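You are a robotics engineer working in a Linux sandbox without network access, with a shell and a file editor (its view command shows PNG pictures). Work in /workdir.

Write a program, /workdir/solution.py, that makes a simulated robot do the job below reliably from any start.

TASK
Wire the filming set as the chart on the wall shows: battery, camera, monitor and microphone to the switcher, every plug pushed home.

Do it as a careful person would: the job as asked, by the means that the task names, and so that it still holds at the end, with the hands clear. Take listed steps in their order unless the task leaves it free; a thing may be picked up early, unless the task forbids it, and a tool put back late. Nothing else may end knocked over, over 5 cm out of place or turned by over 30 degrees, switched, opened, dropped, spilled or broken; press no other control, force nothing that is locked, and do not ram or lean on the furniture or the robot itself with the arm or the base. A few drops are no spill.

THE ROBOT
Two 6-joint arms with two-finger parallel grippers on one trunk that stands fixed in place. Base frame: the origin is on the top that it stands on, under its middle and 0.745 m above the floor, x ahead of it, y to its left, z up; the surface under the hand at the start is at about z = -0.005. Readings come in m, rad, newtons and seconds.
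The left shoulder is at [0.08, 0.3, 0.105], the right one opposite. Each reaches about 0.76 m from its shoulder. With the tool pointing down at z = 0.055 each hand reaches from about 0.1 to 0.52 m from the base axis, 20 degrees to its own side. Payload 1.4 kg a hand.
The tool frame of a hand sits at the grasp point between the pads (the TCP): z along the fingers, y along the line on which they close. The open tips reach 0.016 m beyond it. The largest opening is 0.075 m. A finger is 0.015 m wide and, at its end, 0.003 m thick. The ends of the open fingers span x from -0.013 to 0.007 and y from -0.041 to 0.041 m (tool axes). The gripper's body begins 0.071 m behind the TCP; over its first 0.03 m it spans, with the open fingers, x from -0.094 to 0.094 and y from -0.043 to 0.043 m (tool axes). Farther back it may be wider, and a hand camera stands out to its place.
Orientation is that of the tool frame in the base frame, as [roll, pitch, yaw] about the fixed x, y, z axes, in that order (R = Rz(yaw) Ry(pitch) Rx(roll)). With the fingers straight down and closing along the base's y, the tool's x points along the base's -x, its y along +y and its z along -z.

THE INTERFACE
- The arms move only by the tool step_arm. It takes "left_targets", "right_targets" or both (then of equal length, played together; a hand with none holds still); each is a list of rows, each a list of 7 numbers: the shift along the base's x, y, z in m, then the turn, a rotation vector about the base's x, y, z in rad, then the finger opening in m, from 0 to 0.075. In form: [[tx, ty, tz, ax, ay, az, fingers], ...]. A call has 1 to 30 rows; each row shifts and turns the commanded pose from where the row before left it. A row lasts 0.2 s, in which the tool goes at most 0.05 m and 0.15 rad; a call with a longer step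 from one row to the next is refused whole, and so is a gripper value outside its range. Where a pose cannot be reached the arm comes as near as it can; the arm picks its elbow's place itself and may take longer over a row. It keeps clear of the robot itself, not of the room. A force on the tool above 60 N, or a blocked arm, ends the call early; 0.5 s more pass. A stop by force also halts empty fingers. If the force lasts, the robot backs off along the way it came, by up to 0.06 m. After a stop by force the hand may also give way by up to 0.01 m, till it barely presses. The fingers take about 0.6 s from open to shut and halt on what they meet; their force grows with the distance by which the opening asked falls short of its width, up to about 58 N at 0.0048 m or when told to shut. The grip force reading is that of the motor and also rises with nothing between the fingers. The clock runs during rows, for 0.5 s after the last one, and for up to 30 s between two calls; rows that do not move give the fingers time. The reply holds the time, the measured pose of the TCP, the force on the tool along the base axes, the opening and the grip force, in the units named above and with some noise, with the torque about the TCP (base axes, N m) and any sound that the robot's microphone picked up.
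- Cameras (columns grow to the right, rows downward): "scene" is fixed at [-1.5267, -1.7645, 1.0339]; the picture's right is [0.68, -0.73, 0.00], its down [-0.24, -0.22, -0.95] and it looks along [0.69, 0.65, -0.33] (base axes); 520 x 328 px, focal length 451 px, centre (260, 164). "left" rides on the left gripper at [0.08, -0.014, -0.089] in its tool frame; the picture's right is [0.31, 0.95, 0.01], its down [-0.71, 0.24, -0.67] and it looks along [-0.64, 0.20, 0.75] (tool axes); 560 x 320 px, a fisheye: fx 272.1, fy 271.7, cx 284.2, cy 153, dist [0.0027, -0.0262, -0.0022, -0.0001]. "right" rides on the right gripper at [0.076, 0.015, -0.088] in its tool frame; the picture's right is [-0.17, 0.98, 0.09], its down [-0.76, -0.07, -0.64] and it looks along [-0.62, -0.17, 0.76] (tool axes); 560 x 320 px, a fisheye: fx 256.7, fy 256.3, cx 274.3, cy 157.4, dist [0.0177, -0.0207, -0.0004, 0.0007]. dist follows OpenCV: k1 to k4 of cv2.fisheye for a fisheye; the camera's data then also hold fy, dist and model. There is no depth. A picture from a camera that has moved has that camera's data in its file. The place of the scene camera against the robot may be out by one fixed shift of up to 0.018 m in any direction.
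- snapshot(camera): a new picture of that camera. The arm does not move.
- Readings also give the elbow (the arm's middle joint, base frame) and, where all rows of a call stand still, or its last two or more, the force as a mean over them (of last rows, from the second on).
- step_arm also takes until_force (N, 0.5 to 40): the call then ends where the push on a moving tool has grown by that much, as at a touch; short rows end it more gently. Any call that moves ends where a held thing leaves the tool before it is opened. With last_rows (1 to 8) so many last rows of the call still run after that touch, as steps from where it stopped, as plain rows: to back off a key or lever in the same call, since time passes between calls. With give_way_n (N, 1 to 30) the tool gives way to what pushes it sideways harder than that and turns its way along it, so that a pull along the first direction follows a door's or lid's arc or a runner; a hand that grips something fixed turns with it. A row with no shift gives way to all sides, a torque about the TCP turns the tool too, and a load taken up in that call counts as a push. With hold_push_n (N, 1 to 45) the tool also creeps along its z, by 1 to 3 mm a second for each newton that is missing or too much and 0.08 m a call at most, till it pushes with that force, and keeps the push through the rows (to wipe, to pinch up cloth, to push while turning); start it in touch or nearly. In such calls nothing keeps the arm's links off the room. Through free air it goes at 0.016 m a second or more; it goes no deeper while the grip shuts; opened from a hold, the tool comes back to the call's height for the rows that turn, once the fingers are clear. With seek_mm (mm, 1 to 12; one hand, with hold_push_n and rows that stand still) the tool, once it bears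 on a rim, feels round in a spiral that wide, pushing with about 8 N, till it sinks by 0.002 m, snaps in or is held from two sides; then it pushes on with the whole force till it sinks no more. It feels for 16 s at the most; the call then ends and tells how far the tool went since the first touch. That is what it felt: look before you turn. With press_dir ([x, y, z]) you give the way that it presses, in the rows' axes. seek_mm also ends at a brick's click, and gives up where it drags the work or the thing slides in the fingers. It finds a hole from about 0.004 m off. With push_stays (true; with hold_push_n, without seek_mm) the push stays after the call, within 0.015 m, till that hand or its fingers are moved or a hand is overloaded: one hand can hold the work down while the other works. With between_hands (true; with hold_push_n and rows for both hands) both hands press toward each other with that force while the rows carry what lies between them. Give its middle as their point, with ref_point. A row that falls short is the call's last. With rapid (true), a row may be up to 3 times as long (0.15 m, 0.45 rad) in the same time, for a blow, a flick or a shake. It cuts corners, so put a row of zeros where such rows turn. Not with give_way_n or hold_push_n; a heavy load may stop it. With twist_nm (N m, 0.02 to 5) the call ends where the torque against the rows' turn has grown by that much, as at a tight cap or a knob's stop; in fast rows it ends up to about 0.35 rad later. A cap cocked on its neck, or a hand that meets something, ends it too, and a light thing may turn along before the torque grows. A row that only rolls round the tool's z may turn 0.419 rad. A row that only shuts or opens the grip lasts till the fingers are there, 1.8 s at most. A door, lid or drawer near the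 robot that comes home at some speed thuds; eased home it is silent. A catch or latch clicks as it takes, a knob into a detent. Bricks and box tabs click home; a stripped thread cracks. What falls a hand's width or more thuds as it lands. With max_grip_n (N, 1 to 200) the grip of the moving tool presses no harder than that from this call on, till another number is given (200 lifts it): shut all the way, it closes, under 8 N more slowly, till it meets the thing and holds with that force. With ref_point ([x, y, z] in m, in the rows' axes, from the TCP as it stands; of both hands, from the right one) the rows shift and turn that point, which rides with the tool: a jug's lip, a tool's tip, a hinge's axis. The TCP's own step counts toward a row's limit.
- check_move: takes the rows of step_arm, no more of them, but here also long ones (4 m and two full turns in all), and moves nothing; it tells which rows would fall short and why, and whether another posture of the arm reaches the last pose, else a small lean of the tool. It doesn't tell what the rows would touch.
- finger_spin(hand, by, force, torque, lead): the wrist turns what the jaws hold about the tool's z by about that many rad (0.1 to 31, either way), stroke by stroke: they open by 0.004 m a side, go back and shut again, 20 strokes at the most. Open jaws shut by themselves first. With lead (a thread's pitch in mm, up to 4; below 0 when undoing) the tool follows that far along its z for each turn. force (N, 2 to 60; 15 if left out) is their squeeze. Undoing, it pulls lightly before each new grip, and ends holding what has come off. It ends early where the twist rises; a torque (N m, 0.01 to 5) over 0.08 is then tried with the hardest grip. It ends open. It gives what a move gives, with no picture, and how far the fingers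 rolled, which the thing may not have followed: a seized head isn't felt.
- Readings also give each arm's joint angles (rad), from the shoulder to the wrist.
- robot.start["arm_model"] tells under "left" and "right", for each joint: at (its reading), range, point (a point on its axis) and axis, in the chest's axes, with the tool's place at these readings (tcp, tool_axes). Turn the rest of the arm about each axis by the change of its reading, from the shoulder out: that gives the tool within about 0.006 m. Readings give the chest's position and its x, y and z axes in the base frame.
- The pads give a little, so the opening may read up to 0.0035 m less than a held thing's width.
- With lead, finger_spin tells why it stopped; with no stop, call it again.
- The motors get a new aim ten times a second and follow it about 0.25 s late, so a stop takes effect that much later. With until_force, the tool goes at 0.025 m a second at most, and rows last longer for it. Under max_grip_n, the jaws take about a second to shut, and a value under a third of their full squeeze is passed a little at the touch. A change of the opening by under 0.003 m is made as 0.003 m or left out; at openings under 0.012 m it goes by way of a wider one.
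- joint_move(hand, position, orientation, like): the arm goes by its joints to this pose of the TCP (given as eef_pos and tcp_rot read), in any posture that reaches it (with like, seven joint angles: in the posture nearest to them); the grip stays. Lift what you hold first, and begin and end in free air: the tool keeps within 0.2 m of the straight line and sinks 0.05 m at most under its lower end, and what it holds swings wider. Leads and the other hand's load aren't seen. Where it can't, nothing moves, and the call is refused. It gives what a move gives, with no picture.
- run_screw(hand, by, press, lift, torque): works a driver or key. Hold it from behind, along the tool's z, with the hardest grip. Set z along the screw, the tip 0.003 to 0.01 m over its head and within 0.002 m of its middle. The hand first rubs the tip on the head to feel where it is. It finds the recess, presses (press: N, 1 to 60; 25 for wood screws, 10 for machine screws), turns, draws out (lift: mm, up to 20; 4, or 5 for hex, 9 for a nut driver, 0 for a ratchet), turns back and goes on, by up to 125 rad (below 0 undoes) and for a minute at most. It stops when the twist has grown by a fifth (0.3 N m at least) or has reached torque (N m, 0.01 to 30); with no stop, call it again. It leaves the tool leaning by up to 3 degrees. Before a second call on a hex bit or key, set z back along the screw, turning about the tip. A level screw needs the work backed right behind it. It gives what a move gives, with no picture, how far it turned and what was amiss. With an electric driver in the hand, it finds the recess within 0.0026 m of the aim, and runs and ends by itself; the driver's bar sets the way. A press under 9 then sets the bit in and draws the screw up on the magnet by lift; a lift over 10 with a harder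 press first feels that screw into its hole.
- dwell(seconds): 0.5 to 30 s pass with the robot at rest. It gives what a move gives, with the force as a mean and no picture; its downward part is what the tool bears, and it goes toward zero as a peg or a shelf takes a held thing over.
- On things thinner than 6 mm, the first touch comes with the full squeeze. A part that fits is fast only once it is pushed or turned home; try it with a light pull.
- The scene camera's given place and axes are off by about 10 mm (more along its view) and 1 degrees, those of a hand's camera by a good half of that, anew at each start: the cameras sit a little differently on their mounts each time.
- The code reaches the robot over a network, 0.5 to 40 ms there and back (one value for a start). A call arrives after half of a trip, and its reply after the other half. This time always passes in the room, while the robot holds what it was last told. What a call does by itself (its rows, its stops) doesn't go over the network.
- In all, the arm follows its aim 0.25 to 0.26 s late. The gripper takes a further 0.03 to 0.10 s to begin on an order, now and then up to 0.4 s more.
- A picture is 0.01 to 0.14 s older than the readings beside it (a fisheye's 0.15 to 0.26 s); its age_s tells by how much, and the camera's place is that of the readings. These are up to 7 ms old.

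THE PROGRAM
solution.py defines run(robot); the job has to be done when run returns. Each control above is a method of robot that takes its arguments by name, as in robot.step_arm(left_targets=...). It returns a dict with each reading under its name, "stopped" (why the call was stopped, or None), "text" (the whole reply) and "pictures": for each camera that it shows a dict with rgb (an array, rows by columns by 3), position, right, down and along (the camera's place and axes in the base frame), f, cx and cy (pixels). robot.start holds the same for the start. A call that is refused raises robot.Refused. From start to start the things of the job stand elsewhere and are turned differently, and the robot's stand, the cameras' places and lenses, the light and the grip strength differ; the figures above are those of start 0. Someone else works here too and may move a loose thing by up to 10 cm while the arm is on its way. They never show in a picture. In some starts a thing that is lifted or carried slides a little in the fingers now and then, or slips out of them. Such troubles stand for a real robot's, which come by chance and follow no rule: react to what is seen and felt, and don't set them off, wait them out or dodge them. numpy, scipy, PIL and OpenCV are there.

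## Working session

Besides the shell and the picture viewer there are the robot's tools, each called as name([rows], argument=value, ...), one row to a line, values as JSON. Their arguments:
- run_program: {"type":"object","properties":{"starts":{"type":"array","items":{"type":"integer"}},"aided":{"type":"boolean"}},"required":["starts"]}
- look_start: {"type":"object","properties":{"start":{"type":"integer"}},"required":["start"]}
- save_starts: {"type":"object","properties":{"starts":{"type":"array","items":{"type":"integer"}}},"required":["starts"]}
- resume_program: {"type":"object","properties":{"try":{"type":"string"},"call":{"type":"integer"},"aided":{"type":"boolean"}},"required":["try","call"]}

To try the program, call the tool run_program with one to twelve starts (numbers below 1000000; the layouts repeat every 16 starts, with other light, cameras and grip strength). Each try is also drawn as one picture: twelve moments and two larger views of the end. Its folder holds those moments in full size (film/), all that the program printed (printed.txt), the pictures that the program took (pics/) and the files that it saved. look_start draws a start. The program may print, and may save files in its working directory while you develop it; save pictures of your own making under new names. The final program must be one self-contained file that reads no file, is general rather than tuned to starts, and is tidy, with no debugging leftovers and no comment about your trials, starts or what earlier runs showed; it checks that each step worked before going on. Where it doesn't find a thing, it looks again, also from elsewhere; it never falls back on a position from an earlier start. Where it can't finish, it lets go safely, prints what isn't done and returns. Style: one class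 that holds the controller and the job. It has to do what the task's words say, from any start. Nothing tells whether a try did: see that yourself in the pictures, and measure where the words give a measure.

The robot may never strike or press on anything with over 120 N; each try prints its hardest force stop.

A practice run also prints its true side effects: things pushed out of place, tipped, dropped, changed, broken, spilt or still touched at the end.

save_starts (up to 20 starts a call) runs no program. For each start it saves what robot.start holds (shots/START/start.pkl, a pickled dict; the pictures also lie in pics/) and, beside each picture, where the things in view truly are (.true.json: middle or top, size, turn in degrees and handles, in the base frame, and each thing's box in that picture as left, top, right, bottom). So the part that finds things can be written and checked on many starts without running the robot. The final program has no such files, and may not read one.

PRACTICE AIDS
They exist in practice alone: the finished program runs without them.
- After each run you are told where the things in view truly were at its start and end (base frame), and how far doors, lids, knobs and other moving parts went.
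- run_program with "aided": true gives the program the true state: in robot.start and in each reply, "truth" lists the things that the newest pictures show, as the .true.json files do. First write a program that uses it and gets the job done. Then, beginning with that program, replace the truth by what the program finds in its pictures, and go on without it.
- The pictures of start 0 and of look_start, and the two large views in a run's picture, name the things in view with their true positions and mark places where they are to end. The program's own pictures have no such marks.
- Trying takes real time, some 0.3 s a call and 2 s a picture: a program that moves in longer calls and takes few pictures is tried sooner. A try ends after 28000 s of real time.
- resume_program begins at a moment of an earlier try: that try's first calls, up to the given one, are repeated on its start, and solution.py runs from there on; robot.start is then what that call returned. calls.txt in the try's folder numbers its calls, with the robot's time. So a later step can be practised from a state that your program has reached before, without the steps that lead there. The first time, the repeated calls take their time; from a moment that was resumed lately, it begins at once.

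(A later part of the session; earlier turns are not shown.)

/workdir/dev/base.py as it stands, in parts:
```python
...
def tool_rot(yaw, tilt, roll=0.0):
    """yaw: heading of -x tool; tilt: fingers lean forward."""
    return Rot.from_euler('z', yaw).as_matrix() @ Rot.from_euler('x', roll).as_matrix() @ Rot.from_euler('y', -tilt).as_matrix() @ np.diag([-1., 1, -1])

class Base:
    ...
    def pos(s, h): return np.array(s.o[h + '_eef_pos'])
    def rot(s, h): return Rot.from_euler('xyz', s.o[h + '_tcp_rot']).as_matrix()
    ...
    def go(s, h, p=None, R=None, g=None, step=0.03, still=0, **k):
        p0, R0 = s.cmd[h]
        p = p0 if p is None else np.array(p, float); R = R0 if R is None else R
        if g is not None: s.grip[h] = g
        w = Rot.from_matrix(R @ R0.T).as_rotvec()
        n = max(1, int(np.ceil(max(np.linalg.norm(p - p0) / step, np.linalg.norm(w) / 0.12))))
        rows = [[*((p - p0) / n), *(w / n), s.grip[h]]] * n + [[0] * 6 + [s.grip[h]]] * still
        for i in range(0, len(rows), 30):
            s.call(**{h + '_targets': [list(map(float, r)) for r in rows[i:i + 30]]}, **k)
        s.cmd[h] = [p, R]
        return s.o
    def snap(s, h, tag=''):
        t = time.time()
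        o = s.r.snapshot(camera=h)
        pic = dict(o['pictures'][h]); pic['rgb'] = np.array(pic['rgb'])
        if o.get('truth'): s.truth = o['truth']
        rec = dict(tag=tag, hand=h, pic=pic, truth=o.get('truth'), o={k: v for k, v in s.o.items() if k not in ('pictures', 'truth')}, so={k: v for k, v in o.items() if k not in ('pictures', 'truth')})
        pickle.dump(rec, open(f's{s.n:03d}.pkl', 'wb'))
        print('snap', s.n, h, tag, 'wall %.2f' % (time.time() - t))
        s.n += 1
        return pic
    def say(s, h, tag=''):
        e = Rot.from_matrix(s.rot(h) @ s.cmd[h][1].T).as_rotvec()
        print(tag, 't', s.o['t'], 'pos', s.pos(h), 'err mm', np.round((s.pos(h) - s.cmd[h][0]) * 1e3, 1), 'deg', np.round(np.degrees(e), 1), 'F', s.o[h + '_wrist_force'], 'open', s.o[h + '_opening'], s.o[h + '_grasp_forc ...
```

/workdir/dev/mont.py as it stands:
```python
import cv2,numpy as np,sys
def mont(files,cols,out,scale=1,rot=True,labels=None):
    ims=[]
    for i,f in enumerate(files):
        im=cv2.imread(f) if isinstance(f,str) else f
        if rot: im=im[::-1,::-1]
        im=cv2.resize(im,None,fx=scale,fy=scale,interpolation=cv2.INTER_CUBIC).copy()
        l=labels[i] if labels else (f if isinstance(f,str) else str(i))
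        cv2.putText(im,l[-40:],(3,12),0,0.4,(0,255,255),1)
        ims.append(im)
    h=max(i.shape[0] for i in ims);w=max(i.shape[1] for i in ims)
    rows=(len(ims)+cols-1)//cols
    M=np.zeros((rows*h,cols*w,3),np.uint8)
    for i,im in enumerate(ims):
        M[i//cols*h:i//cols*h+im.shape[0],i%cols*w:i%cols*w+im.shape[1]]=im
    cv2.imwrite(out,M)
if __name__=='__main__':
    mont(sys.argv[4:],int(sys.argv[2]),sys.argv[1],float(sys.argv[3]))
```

```bash
cd /workdir; ls -R runs/003* | head -60; cat runs/003*/printed.txt | cut -c1-250; head -20 runs/003*/calls.txt | cut -c1-200; ls
```

```text
runs/003_start8:
calls.txt
film
film.png
pics
printed.txt
s000.pkl
s001.pkl
s002.pkl
s003.pkl
s004.pkl
s005.pkl
s006.pkl
s007.pkl
s008.pkl
s009.pkl
solution.py

runs/003_start8/film:
00_0s.png
01_6s.png
02_6s.png
03_11s.png
04_11s.png
05_16s.png
06_16s.png
07_23s.png
08_23s.png
09_25s.png
10_25s.png
11_25s.png

runs/003_start8/pics:
000_left.json
000_left.png
000_right.json
000_right.png
000_scene.json
000_scene.png
003_left.json
003_left.png
005_left.json
005_left.png
009_left.json
009_left.png
011_left.json
011_left.png
014_left.json
014_left.png
018_right.json
018_right.png
021_right.json
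021_right.png
024_right.json
024_right.png
026_right.json
026_right.png
029_right.json
029_right.png
031_scene.json
 t 1.1 pos [0.2904 0.2784 0.1787] err mm [ 10.4   8.4 -21.3] deg [-0.2  0.  -0.1] F [1.0, -0.3, -0.6] open 0.0751 0.1 wall 0.57
dict_keys(['stopped', 'text', 't', 'left_eef_pos', 'left_tcp_rot', 'left_wrist_force', 'left_torque', 'left_opening', 'left_grasp_force', 'left_joint angles', 'left_elbow', 'left hand out of reach, approached as far as the arm can', 'right_eef_pos', 
t: 1.1
left_eef_pos: [0.2904, 0.2784, 0.1787]
left_tcp_rot: [-3.138, 0.0, 3.14]
left_wrist_force: [1.0, -0.3, -0.6]
left_torque: [0.03, -0.05, 0.0]
left_opening: 0.0751
left_grasp_force: 0.1
left_joint angles: [0.077, 0.031, 0.0, 1.58, 1.531, 1.567, 0.077]
left_elbow: [0.088, 0.2981, 0.3687]
left hand out of reach, approached as far as the arm can: row 3 (row 3: joint 4 at its end (1 is at the shoulder); short by 0.024 m and 0.0 rad)
right_eef_pos: [0.308, -0.2978, 0.1304]
right_tcp_rot: [3.138, 0.003, 3.14]
right_wrist_force: [-0.2, 0.2, 0.2]
right_torque: [-0.02, -0.01, 0.03]
right_opening: 0.0751
right_grasp_force: 0.0
right_joint angles: [0.005, 0.072, 0.0, 1.73, 1.337, 1.567, 0.007]
right_elbow: [0.0989, -0.2998, 0.368]
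left joints allow a turn about the tool's z of: [1.745, -1.396]
chest position: [-0.0, 0.0001, 0.1051]
chest axes: [[1.0, 0.0, 0.0], [0.0, 1.0, 0.0], [0.0, 0.0, 1.0]]
 t 2.3 pos [0.2904 0.2784 0.1787] err mm [ 10.4   8.4 -21.3] deg [-0.2  0.  -0.1] F [-0.9, 0.5, -0.8] open 0.0751 0.0 wall 0.51
snap 0 left a wall 0.57
 t 4.1 pos [0.2885 0.1268 0.1398] err mm [  8.5   6.8 -20.2] deg [-0.1  0.  -0.3] F [1.2, -0.3, 1.2] open 0.0751 0.0 wall 0.87
snap 1 left b wall 0.48
 t 5.6 pos [0.3375 0.0573 0.0298] err mm [  7.5   7.3 -20.2] deg [-0.2 -0.  -0.3] F [-0.1, 0.1, 0.2] open 0.0751 0.1 wall 0.75
 t 6.8 pos [0.3374 0.0573 0.0298] err mm [  7.4   7.3 -20.2] deg [-0.2 -0.  -0.3] F [-0.2, 0.5, 0.6] open 0.0751 0.1 wall 0.61
snap 2 left c wall 0.49
 t 8.5 pos [0.3373 0.057  0.0283] err mm [  7.3   7.  -21.7] deg [0.1 0.1 0. ] F [0.1, 1.2, 0.8] open 0.02 0.1 wall 0.78
snap 3 left d wall 0.45
 t 10.6 pos [0.2533 0.1376 0.1135] err mm [ 33.3 -12.4 -46.5] deg [ -0.2 -14.3   0. ] F [-2.0, 0.4, 0.0] open 0.0748 0.1 wall 1.05
snap 4 left e wall 0.51
 t 12.4 pos [0.2835 0.2854 0.157 ] err mm [ 33.5 -14.6 -43. ] deg [  0.1 -13.9   0.3] F [1.4, -0.4, 0.5] open 0.0748 0.0 wall 0.88
 t 13.5 pos [ 0.2874 -0.2784  0.1791] err mm [  7.4  -8.4 -20.9] deg [ 0.2 -0.2 -0.1] F [-0.5, 0.1, -0.6] open 0.0751 0.1 wall 0.57
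dict_keys(['stopped', 'text', 't', 'left_eef_pos', 'left_tcp_rot', 'left_wrist_force', 'left_torque', 'left_opening', 'left_grasp_force', 'left_joint angles', 'left_elbow', 'right_eef_pos', 'right_tcp_rot', 'right_wrist_force', 'right_torque', 'right
t: 13.5
left_eef_pos: [0.2833, 0.2854, 0.1568]
left_tcp_rot: [3.14, 0.246, -3.138]
left_wrist_force: [0.2, -0.3, 0.9]
left_torque: [0.01, 0.04, 0.02]
left_opening: 0.0748
left_grasp_force: 0.2
left_joint angles: [0.066, -0.234, 0.0, 1.892, 1.239, 1.588, 0.066]
left_elbow: [0.019, 0.303, 0.3619]
right_eef_pos: [0.2874, -0.2784, 0.1791]
right_tcp_rot: [3.138, 0.003, 3.14]
right_wrist_force: [-0.5, 0.1, -0.6]
right_torque: [-0.04, 0.03, -0.01]
right_opening: 0.0751
right_grasp_force: 0.1
right_joint angles: [0.077, 0.016, 0.0, 1.592, 1.529, 1.567, 0.079]
right_elbow: [0.0841, -0.298, 0.3688]
right hand out of reach, approached as far as the arm can: row 3 (row 3: joint 4 at its end (1 is at the shoulder); short by 0.024 m and 0.0 rad)
right joints allow a turn about the tool's z of: [1.396, -1.571]
chest position: [-0.0, 0.0001, 0.1051]
chest axes: [[1.0, 0.0, 0.0], [0.0, 1.0, 0.0], [0.0, 0.0, 1.0]]
 t 14.6 pos [ 0.2874 -0.2784  0.1791] err mm [  7.4  -8.4 -20.9] deg [ 0.2 -0.2 -0.1] F [0.5, 0.3, -0.7] open 0.0751 0.0 wall 0.52
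snap 5 right a wall 0.47
 t 16.4 pos [ 0.2846 -0.128   0.1391] err mm [  4.6  -8.  -20.9] deg [ 0.1  0.1 -0.2] F [0.6, 0.2, -0.3] open 0.0751 0.0 wall 0.88
snap 6 right b wall 0.48
 t 17.9 pos [ 0.3385 -0.06    0.0275] err mm [  8.5 -10.  -22.5] deg [-0.  -0.1  0. ] F [0.2, -1.1, 1.7] open 0.0751 0.0 wall 0.78
 t 19.1 pos [ 0.3383 -0.0601  0.0272] err mm [  8.3 -10.1 -22.8] deg [-0.  -0.1  0. ] F [-0.8, -0.7, 0.1] open 0.0751 0.1 wall 0.54
snap 7 right c wall 0.49
 t 20.8 pos [ 0.3386 -0.0603  0.0271] err mm [  8.6 -10.3 -22.9] deg [-0.  -0.1 -0.1] F [0.1, -0.7, -0.5] open 0.0203 0.2 wall 0.79
snap 8 right d wall 0.47
 t 23.1 pos [ 0.2492 -0.1378  0.1128] err mm [ 29.2  12.2 -47.2] deg [  0.1 -13.9   0. ] F [-0.4, -0.5, -0.9] open 0.0751 0.0 wall 1.12
snap 9 right e wall 0.53
 t 24.9 pos [ 0.2772 -0.2876  0.1547] err mm [ 27.2  12.4 -45.3] deg [  0.2 -13.3  -0.2] F [1.3, -0.7, 0.5] open 0.0751 0.0 wall 0.97
dict_keys(['stopped', 'text', 'taken', 'truth', 'pictures']) taken
1 1.1 s step_arm
2 2.3 s step_arm
3 2.3 s snapshot
4 4.1 s step_arm
5 4.1 s snapshot
6 5.6 s step_arm
7 6.8 s step_arm
8 6.8 s snapshot
9 8.5 s step_arm
10 8.5 s snapshot
11 10.6 s step_arm
12 10.7 s snapshot
13 12.4 s step_arm
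14 13.5 s step_arm
15 14.6 s step_arm
16 14.7 s snapshot
17 16.4 s step_arm
18 16.4 s snapshot
19 17.9 s step_arm
20 19.1 s step_arm
dev
pics
runs
shots
solution.py
start0
view
```

```bash
cd /workdir; python3 dev/mont.py view/a.png 3 1.15 runs/003*/pics/0{03,05,09,11,14}_left.png runs/003*/pics/0{18,21,24,26,29}_right.png
```

```text
(no output)
```

View /workdir/view/a.png

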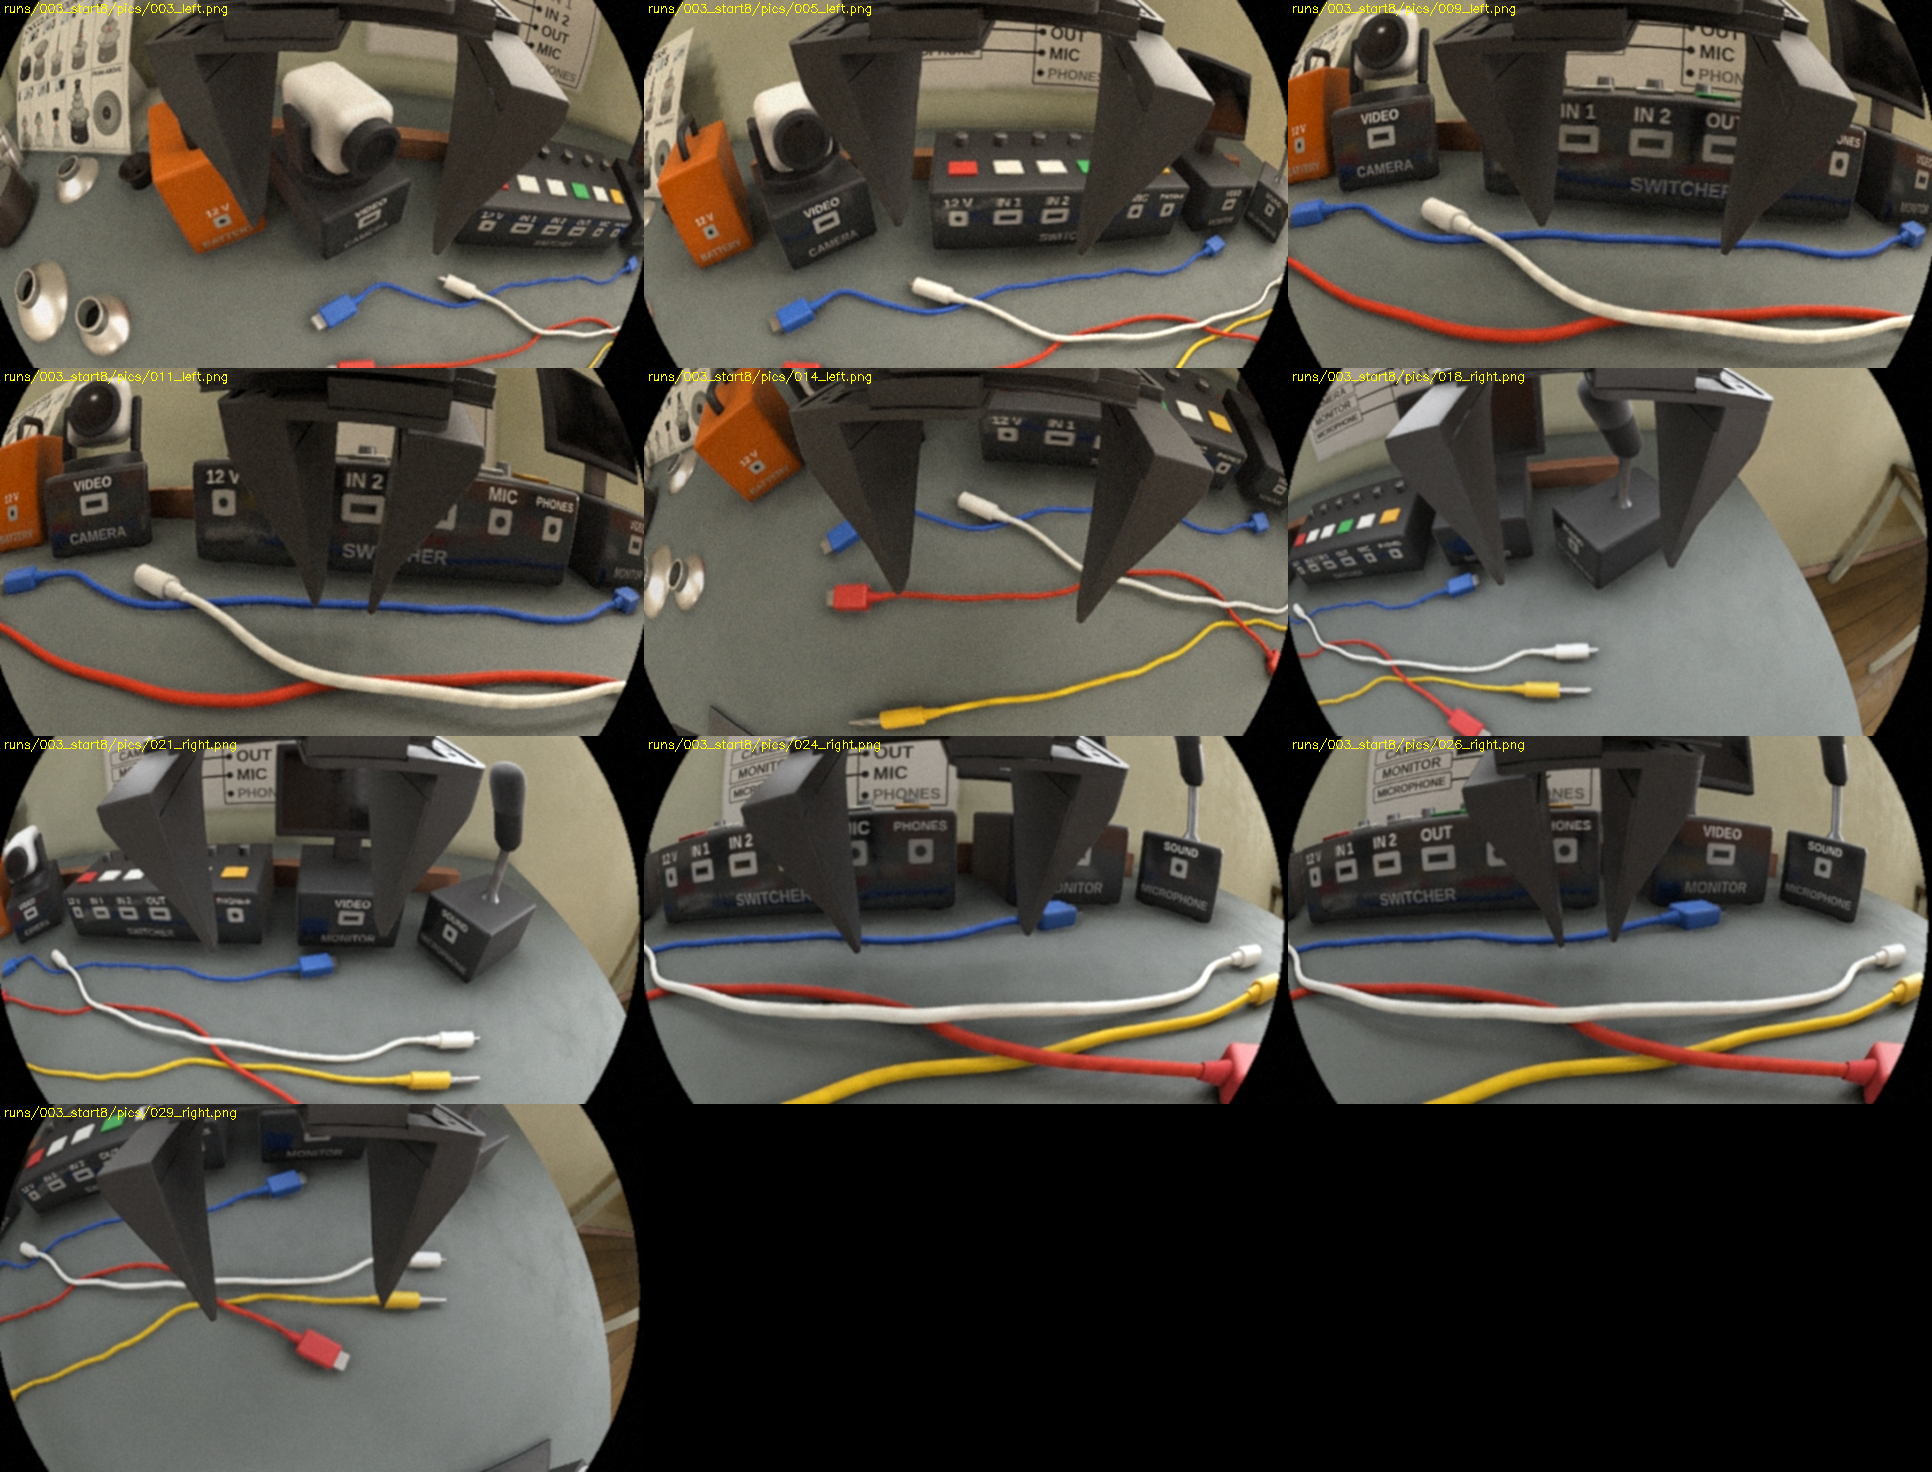

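View /workdir/runs/003_start8/film.png

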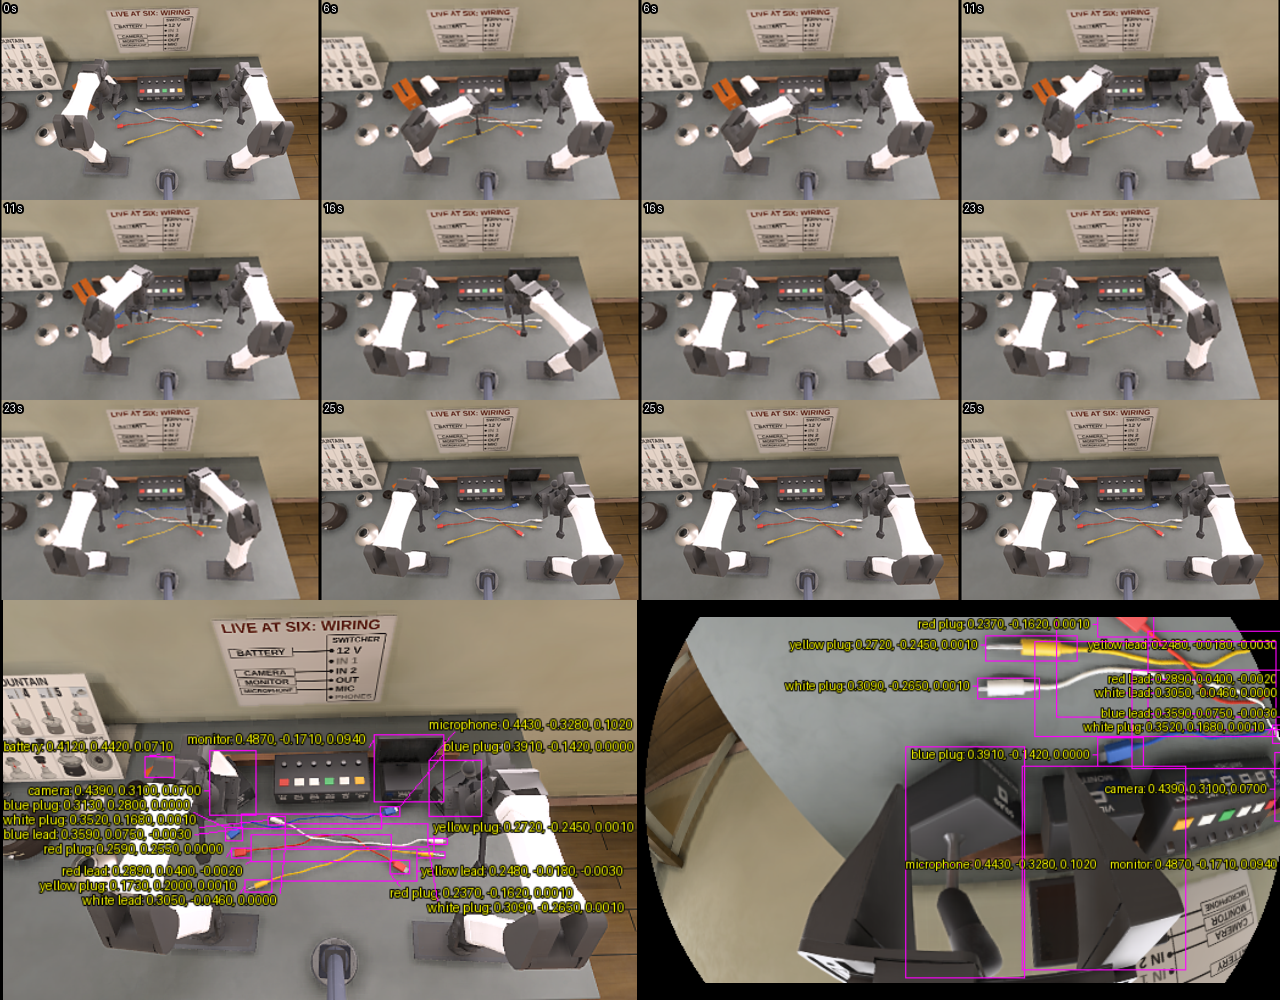

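```bash
cd /workdir; cat > dev/geo.py <<'E'
import numpy as np, cv2, pickle, glob
from scipy.spatial.transform import Rotation as Rot
from scipy.optimize import least_squares
def rv(v): return cv2.Rodrigues(np.asarray(v,float))[0]
def logR(R): return Rot.from_matrix(R).as_rotvec()
def camR(p):
    M=np.stack([p['right'],p['down'],p['along']],1); u,_,v=np.linalg.svd(M); return u@v
def projc(p,X):
    X=np.asarray(X,float); r=np.hypot(X[...,0],X[...,1])+1e-12; th=np.arctan2(r,X[...,2])
    if 'dist' not in p: return np.stack([p['cx']+p['f']*X[...,0]/X[...,2],p['cy']+p['f']*X[...,1]/X[...,2]],-1)
    k=p['dist'];t2=th*th
    d=th*(1+t2*(k[0]+t2*(k[1]+t2*(k[2]+t2*k[3]))))/r
    return np.stack([p['cx']+p['f']*X[...,0]*d,p['cy']+p['fy']*X[...,1]*d],-1)
def proj(p,X,R=None,t=None):
    R=camR(p) if R is None else R; t=p['position'] if t is None else t
    return projc(p,(np.asarray(X)-t)@R)
def rayc(p,uv):
    uv=np.asarray(uv,float); x=(uv[...,0]-p['cx'])/p['f']; y=(uv[...,1]-p['cy'])/p['fy']; d=np.hypot(x,y)+1e-12; th=d.copy(); k=p['dist']
    for _ in range(12):
        t2=th*th; th=d/(1+t2*(k[0]+t2*(k[1]+t2*(k[2]+t2*k[3]))))
    return np.stack([x/d*np.sin(th),y/d*np.sin(th),np.cos(th)],-1)
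def load(run):
    return [pickle.load(open(f,'rb')) for f in sorted(glob.glob(f'/workdir/runs/{run}*/s[0-9]*.pkl'))]
def corners(t):
    R=Rot.from_euler('z',t['yaw'],degrees=True).as_matrix()@Rot.from_euler('x',-t['tilt'],degrees=True).as_matrix()
    c=np.array([[a,b,d] for a in(-.5,.5) for b in(-.5,.5) for d in(-.5,.5)])*t['size']
    return c@R.T+t['centre']
def truecam(rec):
    p=rec['pic'];R0=camR(p);t0=p['position']
    T=[t for t in rec['truth'] if 'box' in t and 'size' in t and t['box'][0]>5 and t['box'][2]<555 and t['box'][1]>-60 and t['box'][3]<380]
    if len(T)<3: return None
    def f(x):
        o=[]
        for t in T:
            u=proj(p,corners(t),rv(x[:3])@R0,t0+x[3:]); o+=list(np.r_[u.min(0),u.max(0)]-t['box'])
        return np.r_[o,x[3:]/0.03]
    r=least_squares(f,np.zeros(6),loss='soft_l1',x_scale=[.01]*3+[.002]*3)
    return rv(r.x[:3])@R0,t0+r.x[3:],r.x,np.sqrt(np.mean(r.fun**2)),len(T)
E
python3 - <<'E'
import sys; sys.path.insert(0,'dev')
from geo import *
np.set_printoptions(precision=1,suppress=True,linewidth=200)
for r in load('003'):
    o=truecam(r)
    if o: print(r['hand'],r['tag'],np.degrees(o[2][:3]),o[2][3:]*1e3,'rms %.2f'%o[3],o[4], r['pic']['age_s'],[ (t['centre'],t['size'],t['yaw']) for t in r['truth'] if t['name']=='switcher'])
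print({t['name'] for r in load('003') for t in r['truth']})
import json
for s in range(16):
  d=pickle.load(open(f'shots/{s}/start.pkl','rb'))
  for h in ('left','right'):
    o=truecam(dict(pic=d['pictures'][h],truth=json.load(open(f'shots/{s}/pics/000_{h}.true.json'))['things']))
    if o: print(s,h,np.degrees(o[2][:3]),o[2][3:]*1e3,'rms %.2f'%o[3],o[4])
print([t for t in json.load(open(f'shots/5/pics/000_left.true.json'))['things'] if t['name']=='switcher'])
E
```

```text
{'red lead', 'white plug', 'camera', 'monitor', 'blue plug', 'red plug', 'yellow plug', 'blue lead', 'microphone', 'switcher', 'yellow lead', 'white lead', 'battery'}
0 left [  5.  -18.7  -2.3] [-55.1 -10.8 -42.1] rms 9.60 5
0 right [ 1.3 -5.5  1.3] [-23.3 -18.8  -3.5] rms 12.85 5
1 left [  3.3 -16.2   2.2] [-71.5 -20.4 -19.3] rms 7.69 4
1 right [ 0.6 -8.   0.3] [-33.8   0.3  -5.1] rms 11.56 6
2 right [ -0.8 -17.   -2.8] [-67.  15. -29.] rms 16.78 3
3 left [ 2.2 -3.8  0.6] [-24.   -6.2   3.2] rms 8.36 6
3 right [ 1.  -8.5  3.9] [-39.   -2.9  -7.4] rms 7.12 4
4 left [  3.2 -10.2   3.6] [-25.8 -30.5 -14.7] rms 4.47 5
4 right [ -2.5 -10.2   0.5] [-38.8   8.3 -15.7] rms 7.36 4
5 left [ 0.7 -3.9  0.1] [-18.6   4.8   3.9] rms 4.32 7
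5 right [ 2.9 -9.1 -4.8] [-37.5  13.5 -30.3] rms 6.91 4
6 left [ 3.2 -8.1  1.9] [-31.8 -17.5 -13.7] rms 5.91 4
6 right [-3.4 -4.9  1.7] [-41.9   3.3   3.1] rms 13.79 6
7 left [ 5.  -8.6  2.4] [-59.8 -26.4   7.3] rms 9.14 5
7 right [ 7.6 -4.9  0.5] [ -9.2 -17.6 -13.8] rms 7.37 5
8 left [ 1.3 -5.8  0.2] [-24.1  -8.  -10.9] rms 6.50 5
8 right [-3.9  3.1  1.9] [-4.5  8.4 15.5] rms 14.93 6
9 left [ 6.1 -8.4  5. ] [-38.3 -35.  -14.9] rms 4.61 4
9 right [-2.9 -3.5 -1.3] [-19.   24.4  -7.7] rms 7.27 4
10 left [  8.8 -17.8   6.5] [-51.8 -50.3 -32.1] rms 3.50 3
10 right [ 0.7 -4.4  4.4] [ -9.3  -7.7 -24.3] rms 12.86 5
11 left [-3.1 -9.6  2.3] [-40.2  -2.2 -19.9] rms 8.33 6
11 right [-1.4 -2.1  3.4] [-11.   -3.4 -12.9] rms 5.76 4
12 left [ 7.4 -6.3 -0.9] [-23.7 -31.   -6.6] rms 5.72 5
12 right [ -9.   -9.  -10.6] [-49.6  59.8 -15.2] rms 6.77 5
13 left [ 5.9 -4.9  7.2] [-22.4 -33.6   7.2] rms 8.14 4
13 right [ 0.5 -2.1 -1.1] [-20.4  -8.7   0.7] rms 9.19 3
14 left [  4.2 -14.2   0.9] [-43.4 -13.2 -16.5] rms 7.67 5
14 right [-2.  -7.4  2.3] [-26.    8.4 -18.9] rms 9.57 4
15 left [ 6.5 -9.6 -2.2] [-50.2 -11.6   0. ] rms 7.54 4
15 right [ 5.1 -4.3  8.6] [-26.7 -35.8  -3.3] rms 8.10 3
[{'name': 'switcher', 'centre': [0.497, 0.153, 0.03], 'size': [0.256, 0.124, 0.08], 'yaw': -83.0, 'tilt': 0, 'foot_top_z': [-0.01, 0.07], 'box': [69, 80, 324, 238]}]
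```

```bash
cd /workdir; python3 - <<'E'
import sys; sys.path.insert(0,'dev')
from geo import *
np.set_printoptions(precision=1,suppress=True,linewidth=200)
L=load('003')
print(L[1]['truth'][:3]); print([t for t in L[1]['truth'] if t['name']=='switcher'], L[1]['so'])
import json
for s in (0,3,5,8,11):
  d=pickle.load(open(f'shots/{s}/start.pkl','rb'))
  for h in ('left','right'):
    p=d['pictures'][h]
    for t in json.load(open(f'shots/{s}/pics/000_{h}.true.json'))['things']:
        if 'plug' in t['name'] and 'box' in t and t['box'][1]>0:
            u=proj(p,corners(t)); print(s,h,t['name'],t['box'],t['box']-np.r_[u.min(0),u.max(0)])
E
```

```text
[{'name': 'yellow lead', 'centre': [0.248, -0.018, -0.003], 'corners': [[0.187, 0.169, 0.001], [0.274, -0.211, 0.001], [0.274, -0.211, 0.001], [0.187, 0.169, 0.001]], 'top_z': 0.001}, {'name': 'yellow plug', 'centre': [0.173, 0.2, 0.001], 'size': [0.014, 0.014, 0.072], 'yaw': 24.0, 'tilt': 90, 'foot_top_z': [-0.006, 0.008]}, {'name': 'yellow plug', 'centre': [0.272, -0.245, 0.001], 'size': [0.014, 0.014, 0.072], 'yaw': 176.0, 'tilt': 90, 'foot_top_z': [-0.006, 0.008]}]
[{'name': 'switcher', 'centre': [0.473, 0.048, 0.035], 'size': [0.261, 0.126, 0.081], 'yaw': -86.0, 'tilt': 0, 'foot_top_z': [-0.006, 0.075]}] {'stopped': None, 'text': 'taken', 'taken': ''}
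0 left blue plug [133, 33, 195, 77] [-3.7 -4.5 -1.  -7.1]
0 right blue plug [308, 71, 366, 99] [12.3  2.5 11.4  1.3]
3 left blue plug [286, 41, 346, 68] [-5.7 11.4 -8.6  5.2]
3 right blue plug [276, 36, 335, 68] [ -7.7   6.7 -12.8  -4.2]
5 left blue plug [402, 25, 440, 73] [ -2.    0.1 -10.6  -6.8]
5 left blue plug [30, 35, 58, 64] [-3.6 -0.9 -3.1  6.5]
5 right blue plug [448, 52, 490, 88] [ -7.7 -11.2  -3.9  -1.8]
8 left white plug [101, 55, 152, 92] [2.9 1.7 1.3 0.6]
8 left blue plug [220, 25, 275, 66] [ 8.4  6.5 -1.4 -6.2]
8 right yellow plug [314, 19, 398, 43] [ 9.  13.5  4.1 17.9]
8 right white plug [307, 62, 365, 80] [ 7.7 17.   3.9 11.4]
8 right blue plug [419, 125, 459, 152] [-0.8 20.3 -5.3 12.5]
11 left blue plug [54, 35, 104, 76] [  3.8 -11.7   9.   -1. ]
11 right red plug [411, 39, 463, 74] [ 4.7  7.5  7.5 13.1]
11 right blue plug [559, 68, 577, 91] [ 5.9 18.2  4.2 19.8]
11 right blue plug [240, 10, 296, 50] [ 4.4  8.1 -1.9 -6.6]
```

```bash
cd /workdir; cat >> dev/base.py <<'E'

LIM = np.array([[-2.583, 2.583], [-1.536, 2.059], [0.035, 3.054], [-1.536, 1.536], [-1.536, 1.536], [-2.059, 2.059]])
def ik(h, p, R):
    b = np.array([0.06, 0.3 if h == 'left' else -0.3, 0.105])
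    W = np.asarray(p) - R @ np.array([0.0442, 0, 0.1662]) - b
    q1 = np.arctan2(W[1], W[0]); e = np.array([np.cos(q1), np.sin(q1), 0]); n = np.array([-e[1], e[0], 0])
    z = R[:, 2]; q5 = np.arcsin(np.clip(z @ n, -1, 1)); ph = np.arctan2(z @ e, z[2]) % (2 * np.pi)
    r = W @ e - 0.02 - 0.0741 * np.sin(ph); hz = W[2] - 0.0741 * np.cos(ph)
    a, c = 0.264, 0.2522; d = np.hypot(r, hz)
    cs = (d * d - a * a - c * c) / (2 * a * c)
    if abs(cs) > 1: return None
    el = np.arccos(cs); q2 = np.arctan2(r, hz) - np.arctan2(c * np.sin(el), a + c * np.cos(el)); q3 = el + 0.2402
    q4 = ph - q2 - q3
    a5 = np.cross(n, e * np.sin(ph) + np.array([0, 0, np.cos(ph)]))
    q6 = np.arctan2(np.cross(a5, R[:, 0]) @ z, a5 @ R[:, 0])
    return np.array([q1, q2, q3, q4, q5, q6])
def margin(h, p, R):
    q = ik(h, p, R)
    return -1 if q is None else min((q - LIM[:, 0]).min(), (LIM[:, 1] - q).min())
E
python3 - <<'E'
import sys; sys.path.insert(0,'dev')
from geo import *
from base import *
from mont import mont
np.set_printoptions(precision=3,suppress=True,linewidth=200)
for r in load('003')[::2]:
    h=r['hand'];o=r['o'];print(h,ik(h,o[h+'_eef_pos'],Rot.from_euler('xyz',o[h+'_tcp_rot']).as_matrix()),o[h+'_joint angles'])
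ims=[]
for s,h in((7,'right'),(6,'left'),(10,'left'),(2,'right')):
    d=pickle.load(open(f'shots/{s}/start.pkl','rb'));p=d['pictures']['scene']
    im=cv2.resize(p['rgb'][...,::-1],None,fx=4,fy=4,interpolation=cv2.INTER_CUBIC)
    im=(255*(im/255.)**0.6).astype(np.uint8)
    R=Rot.from_euler('xyz',d[h+'_tcp_rot']).as_matrix();t=np.array(d[h+'_eef_pos'])
    for x in np.arange(-.1,.11,.02):
        for z in np.arange(-.24,.03,.02):
            u=proj(p,t+R@[x,0,z])*4; cv2.circle(im,tuple(u.astype(int)),3 if abs(x)+abs(z)<1e-6 else 1,(0,255,0),-1)
    u=(proj(p,t)*4).astype(int); x0=max(0,u[0]-450);y0=max(0,u[1]-750)
    ims.append(im[y0:y0+900,x0:x0+900])
mont(ims,2,'view/a.png',0.9,rot=False)
E
```

```text
left [-0.077  0.031  1.58   1.53  -0.004 -0.075] [0.077, 0.031, 0.0, 1.58, 1.531, 1.567, 0.077]
left [-0.805  0.212  2.     0.544  0.365 -0.729] [0.805, 0.211, 0.0, 2.002, 0.543, 1.936, 0.73]
left [-0.504  0.339  1.592  1.528 -0.174 -0.476] [0.504, 0.337, 0.0, 1.595, 1.527, 1.396, 0.476]
right [ 0.653 -0.023  1.777  1.155 -0.118  0.468] [0.653, -0.024, 0.0, 1.78, 1.154, 1.689, 0.468]
right [ 0.799  0.214  2.01   0.535 -0.368  0.728] [0.799, 0.213, 0.0, 2.012, 0.532, 1.939, 0.728]
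```

View /workdir/view/a.png

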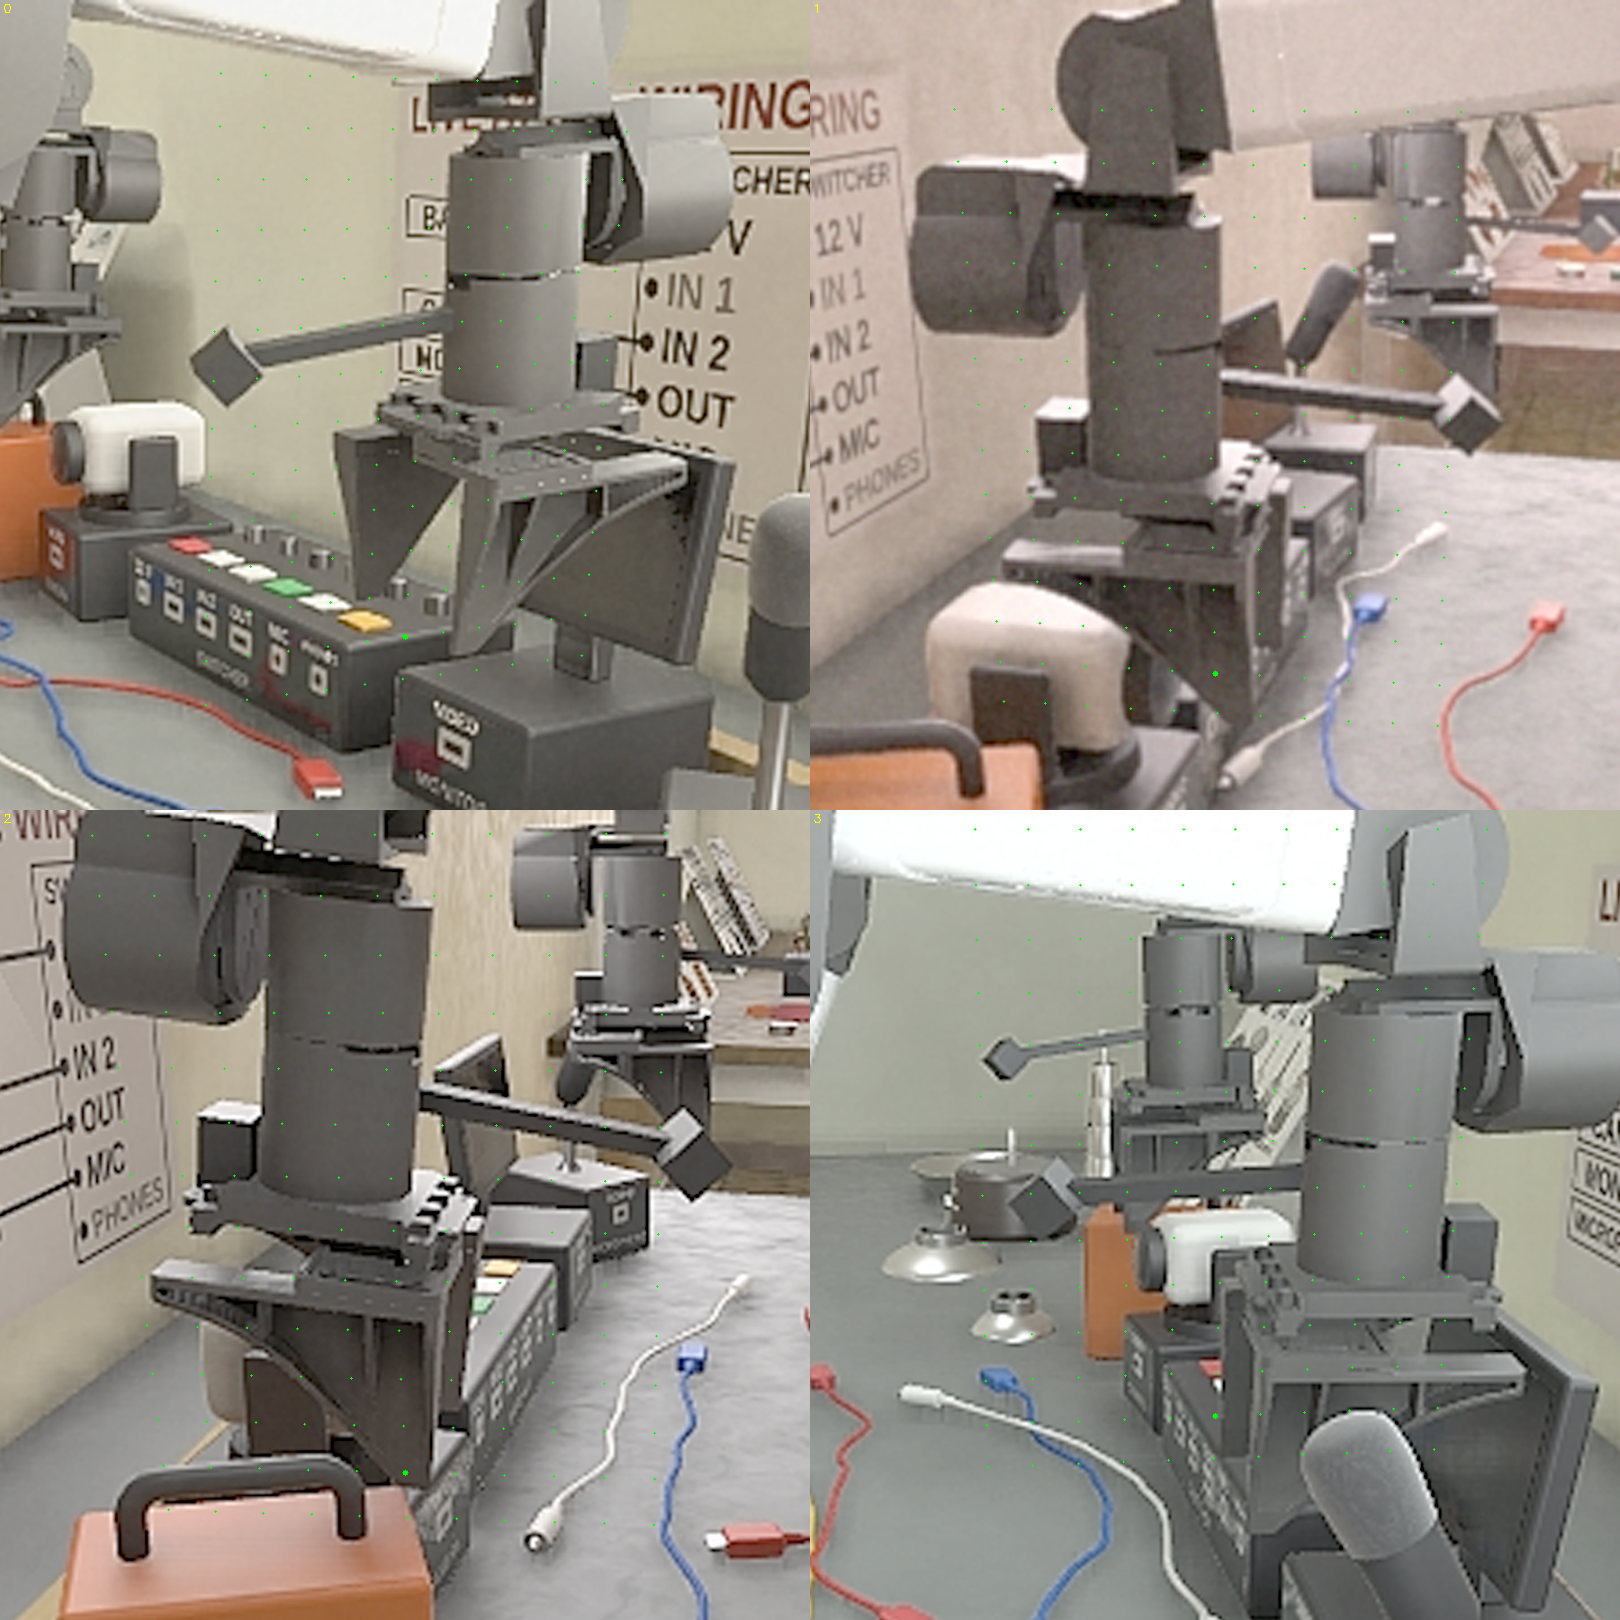

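```bash
cd /workdir; python3 - <<'E'
s=open('dev/base.py').read()
s=s.replace("""        p0, R0 = s.cmd[h]
        p = p0""","""        p0, R0 = s.cmd[h] if (p is None and R is None) else (s.pos(h), s.rot(h))
        if R is None: R = s.cmd[h][1]
        if p is None: p = s.cmd[h][0]
        if margin(h, p, R) < 0: print('UNREACH', h, p, ik(h, p, R))
        p = p0""")
s=s.replace("        print('snap', s.n, h, tag, 'wall %.2f' % (time.time() - t))\n","")
s=s.replace("    def say(","""    def things(s, name): return [t for t in s.truth if t['name'] == name]
    def face(s, name):
        t = s.things(name)[0]; a = np.radians(t['yaw'] + 90); f = np.array([np.cos(a), np.sin(a), 0])
        c = np.array(t['centre']) - f * t['size'][1] / 2; c[2] = t['foot_top_z'][0]
        return c, a, f, np.array([-f[1], f[0], 0])
    def say(""")
open('dev/base.py','w').write(s)
E
cat > dev/e2.py <<'E'
def run(robot):
    b = Base(robot)
    d = np.radians; Z = np.array([0, 0, 1.])
    for h, sg in (('left', 1), ('right', -1)):
        b.go(h, [0.25, sg * 0.3, 0.14], tool_rot(0, d(5)))
    for h, sg, names in (('left', 1, ['switcher', 'camera', 'battery']), ('right', -1, ['switcher', 'monitor', 'microphone'])):
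        b.go(h, [0.28, sg * 0.12, 0.16], tool_rot(d(-sg * 15), d(20)))
        b.snap(h, 'survey')
        for n in names:
            c, a, f, l = b.face(n)
            views = [(0.045, y, 0.05, 38, 0) for y in (-0.09, -0.03, 0.03, 0.09)][::sg] if n == 'switcher' else [(0.045, 0, 0.05, 38, 0)]
            views += [(0.06, 0, 0.08, 25, 20), (0.06, 0, 0.08, 25, -20), (0.1, 0, 0.1, 20, 0)]
            if n in ('switcher', 'monitor'): views += [(0.03, 0.0, 0.09, 30, 0)]
            b.go(h, c - f * 0.1 + Z * 0.1, tool_rot(a, d(30)))
            for dx, y, z, tl, yw in views:
                b.go(h, c - f * dx + l * y + Z * z, tool_rot(a + d(yw), d(tl)), still=1)
                b.snap(h, n)
            b.go(h, c - f * 0.1 + Z * 0.1, tool_rot(a, d(30)))
        b.go(h, [0.22, sg * 0.33, 0.14], tool_rot(0, d(10)))
E
cat dev/base.py dev/e2.py > solution.py
```

```text
(no output)
```

run_program(starts=[6,12], aided=true)

```text
start 6: the program ran to its end; ended at 75 s after 86 calls; force stops 0; side effects: none; picture: runs/004_start6/film.png
truly, at the start (base frame, m): yellow lead middle [0.183, 0.027, -0.005]; yellow plug middle [0.142, 0.248, -0.001], turned 33.0 degrees; yellow plug middle [0.154, -0.202, -0.001], turned 174.0 degrees; red lead middle [0.286, 0.115, -0.005]; red plug middle [0.233, 0.324, -0.002], turned 26.0 degrees; red plug middle [0.251, -0.092, -0.002], turned 166.0 degrees; white lead middle [0.392, -0.054, -0.005]; white plug middle [0.43, 0.159, -0.001], turned -16.0 degrees; white plug middle [0.342, -0.257, -0.001], turned 154.0 degrees; blue lead middle [0.367, 0.129, -0.003]; blue plug middle [0.351, 0.339, -0.002], turned -28.0 degrees; blue plug middle [0.378, -0.09, -0.001], turned 171.0 degrees; camera middle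 [0.502, 0.28, 0.068], turned -96.0 degrees; microphone middle [0.462, -0.332, 0.101], turned -93.0 degrees; battery middle [0.533, 0.409, 0.069], turned -74.0 degrees; monitor middle [0.472, -0.172, 0.093], turned -103.0 degrees
truly, at the end (base frame, m): yellow lead middle [0.183, 0.027, -0.005]; yellow plug middle [0.142, 0.248, -0.001], turned 33.0 degrees; yellow plug middle [0.154, -0.202, -0.001], turned 174.0 degrees; red lead middle [0.286, 0.115, -0.005]; red plug middle [0.233, 0.324, -0.002], turned 26.0 degrees; red plug middle [0.251, -0.092, -0.002], turned 166.0 degrees; white lead middle [0.392, -0.054, -0.005]; white plug middle [0.43, 0.159, -0.001], turned -16.0 degrees; white plug middle [0.342, -0.257, -0.001], turned 154.0 degrees; blue lead middle [0.367, 0.129, -0.003]; blue plug middle [0.351, 0.339, -0.002], turned -28.0 degrees; blue plug middle [0.378, -0.09, -0.001], turned 171.0 degrees; microphone middle [0.462, -0.332, 0.101], turned -93.0 degrees; camera middle [0.502, 0.28, 0.068], turned -96.0 degrees; monitor middle [0.472, -0.172, 0.093], turned -103.0 degrees; small fountain tier middle [0.356, 0.583, 0.006], turned -144.0 degrees
UNREACH right [0.39650194 0.16684831 0.042     ] None

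start 12: the program crashed; ended at 36 s after 45 calls; force stops 0; side effects: none; picture: runs/004_start12/film.png
truly, at the start (base frame, m): yellow lead middle [0.236, -0.094, -0.002]; yellow plug middle [0.199, 0.131, 0.002], turned 18.0 degrees; yellow plug middle [0.229, -0.321, 0.002], turned -175.0 degrees; red lead middle [0.315, 0.061, 0.001]; red plug middle [0.268, 0.271, 0.001], turned 28.0 degrees; red plug middle [0.326, -0.153, 0.003], turned 178.0 degrees; white lead middle [0.348, -0.087, 0.001]; white plug middle [0.315, 0.124, 0.003], turned -1.0 degrees; white plug middle [0.408, -0.297, 0.002], turned -178.0 degrees; blue lead middle [0.357, 0.06, -0.002]; blue plug middle [0.357, 0.275, 0.001], turned 10.0 degrees; blue plug middle [0.389, -0.133, 0.001], turned -156.0 degrees; battery middle [0.357, 0.38, 0.068], turned -90.0 degrees; camera middle [0.434, 0.249, 0.067], turned -87.0 degrees; microphone middle [0.542, -0.329, 0.099], turned -107.0 degrees; monitor middle [0.537, -0.168, 0.091], turned -80.0 degrees
truly, at the end (base frame, m): yellow lead middle [0.236, -0.094, -0.002]; yellow plug middle [0.199, 0.131, 0.002], turned 18.0 degrees; yellow plug middle [0.229, -0.321, 0.002], turned -175.0 degrees; red lead middle [0.315, 0.061, 0.001]; red plug middle [0.268, 0.271, 0.001], turned 28.0 degrees; red plug middle [0.326, -0.153, 0.003], turned 178.0 degrees; white lead middle [0.348, -0.087, 0.001]; white plug middle [0.315, 0.124, 0.003], turned -1.0 degrees; white plug middle [0.408, -0.297, 0.002], turned -178.0 degrees; blue lead middle [0.357, 0.06, -0.002]; blue plug middle [0.357, 0.275, 0.001], turned 10.0 degrees; blue plug middle [0.389, -0.133, 0.001], turned -156.0 degrees; battery middle [0.357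, 0.38, 0.068], turned -90.0 degrees; small fountain tier middle [0.305, 0.483, 0.01], turned -139.0 degrees; camera middle [0.434, 0.249, 0.067], turned -87.0 degrees; monitor middle [0.537, -0.168, 0.091], turned -80.0 degrees
Traceback (most recent call last):
  File "solution.py", line 83, in run
    c, a, f, l = b.face(n)
                 ~~~~~~^^^
  File "solution.py", line 49, in face
    t = s.things(name)[0]; a = np.radians(t['yaw'] + 90); f = np.array([np.cos(a), np.sin(a), 0])
        ~~~~~~~~~~~~~~^^^
IndexError: list index out of range
```

```bash
cd /workdir; ls runs; python3 - <<'E'
import sys; sys.path.insert(0,'dev')
from geo import *
from mont import mont
L=load('005')
print([(i,r['tag']) for i,r in enumerate(L)])
idx=[1,9,13,18,19,20,21,26,31]
mont([L[i]['pic']['rgb'][90:300,130:430,::-1] for i in idx],3,'view/a.png',2.1,labels=[str(i) for i in idx])
E
```

```text
002_start8
003_start8
004_start12
004_start6
[]Traceback (most recent call last):
  File "<stdin>", line 7, in <module>
IndexError: list index out of range
```

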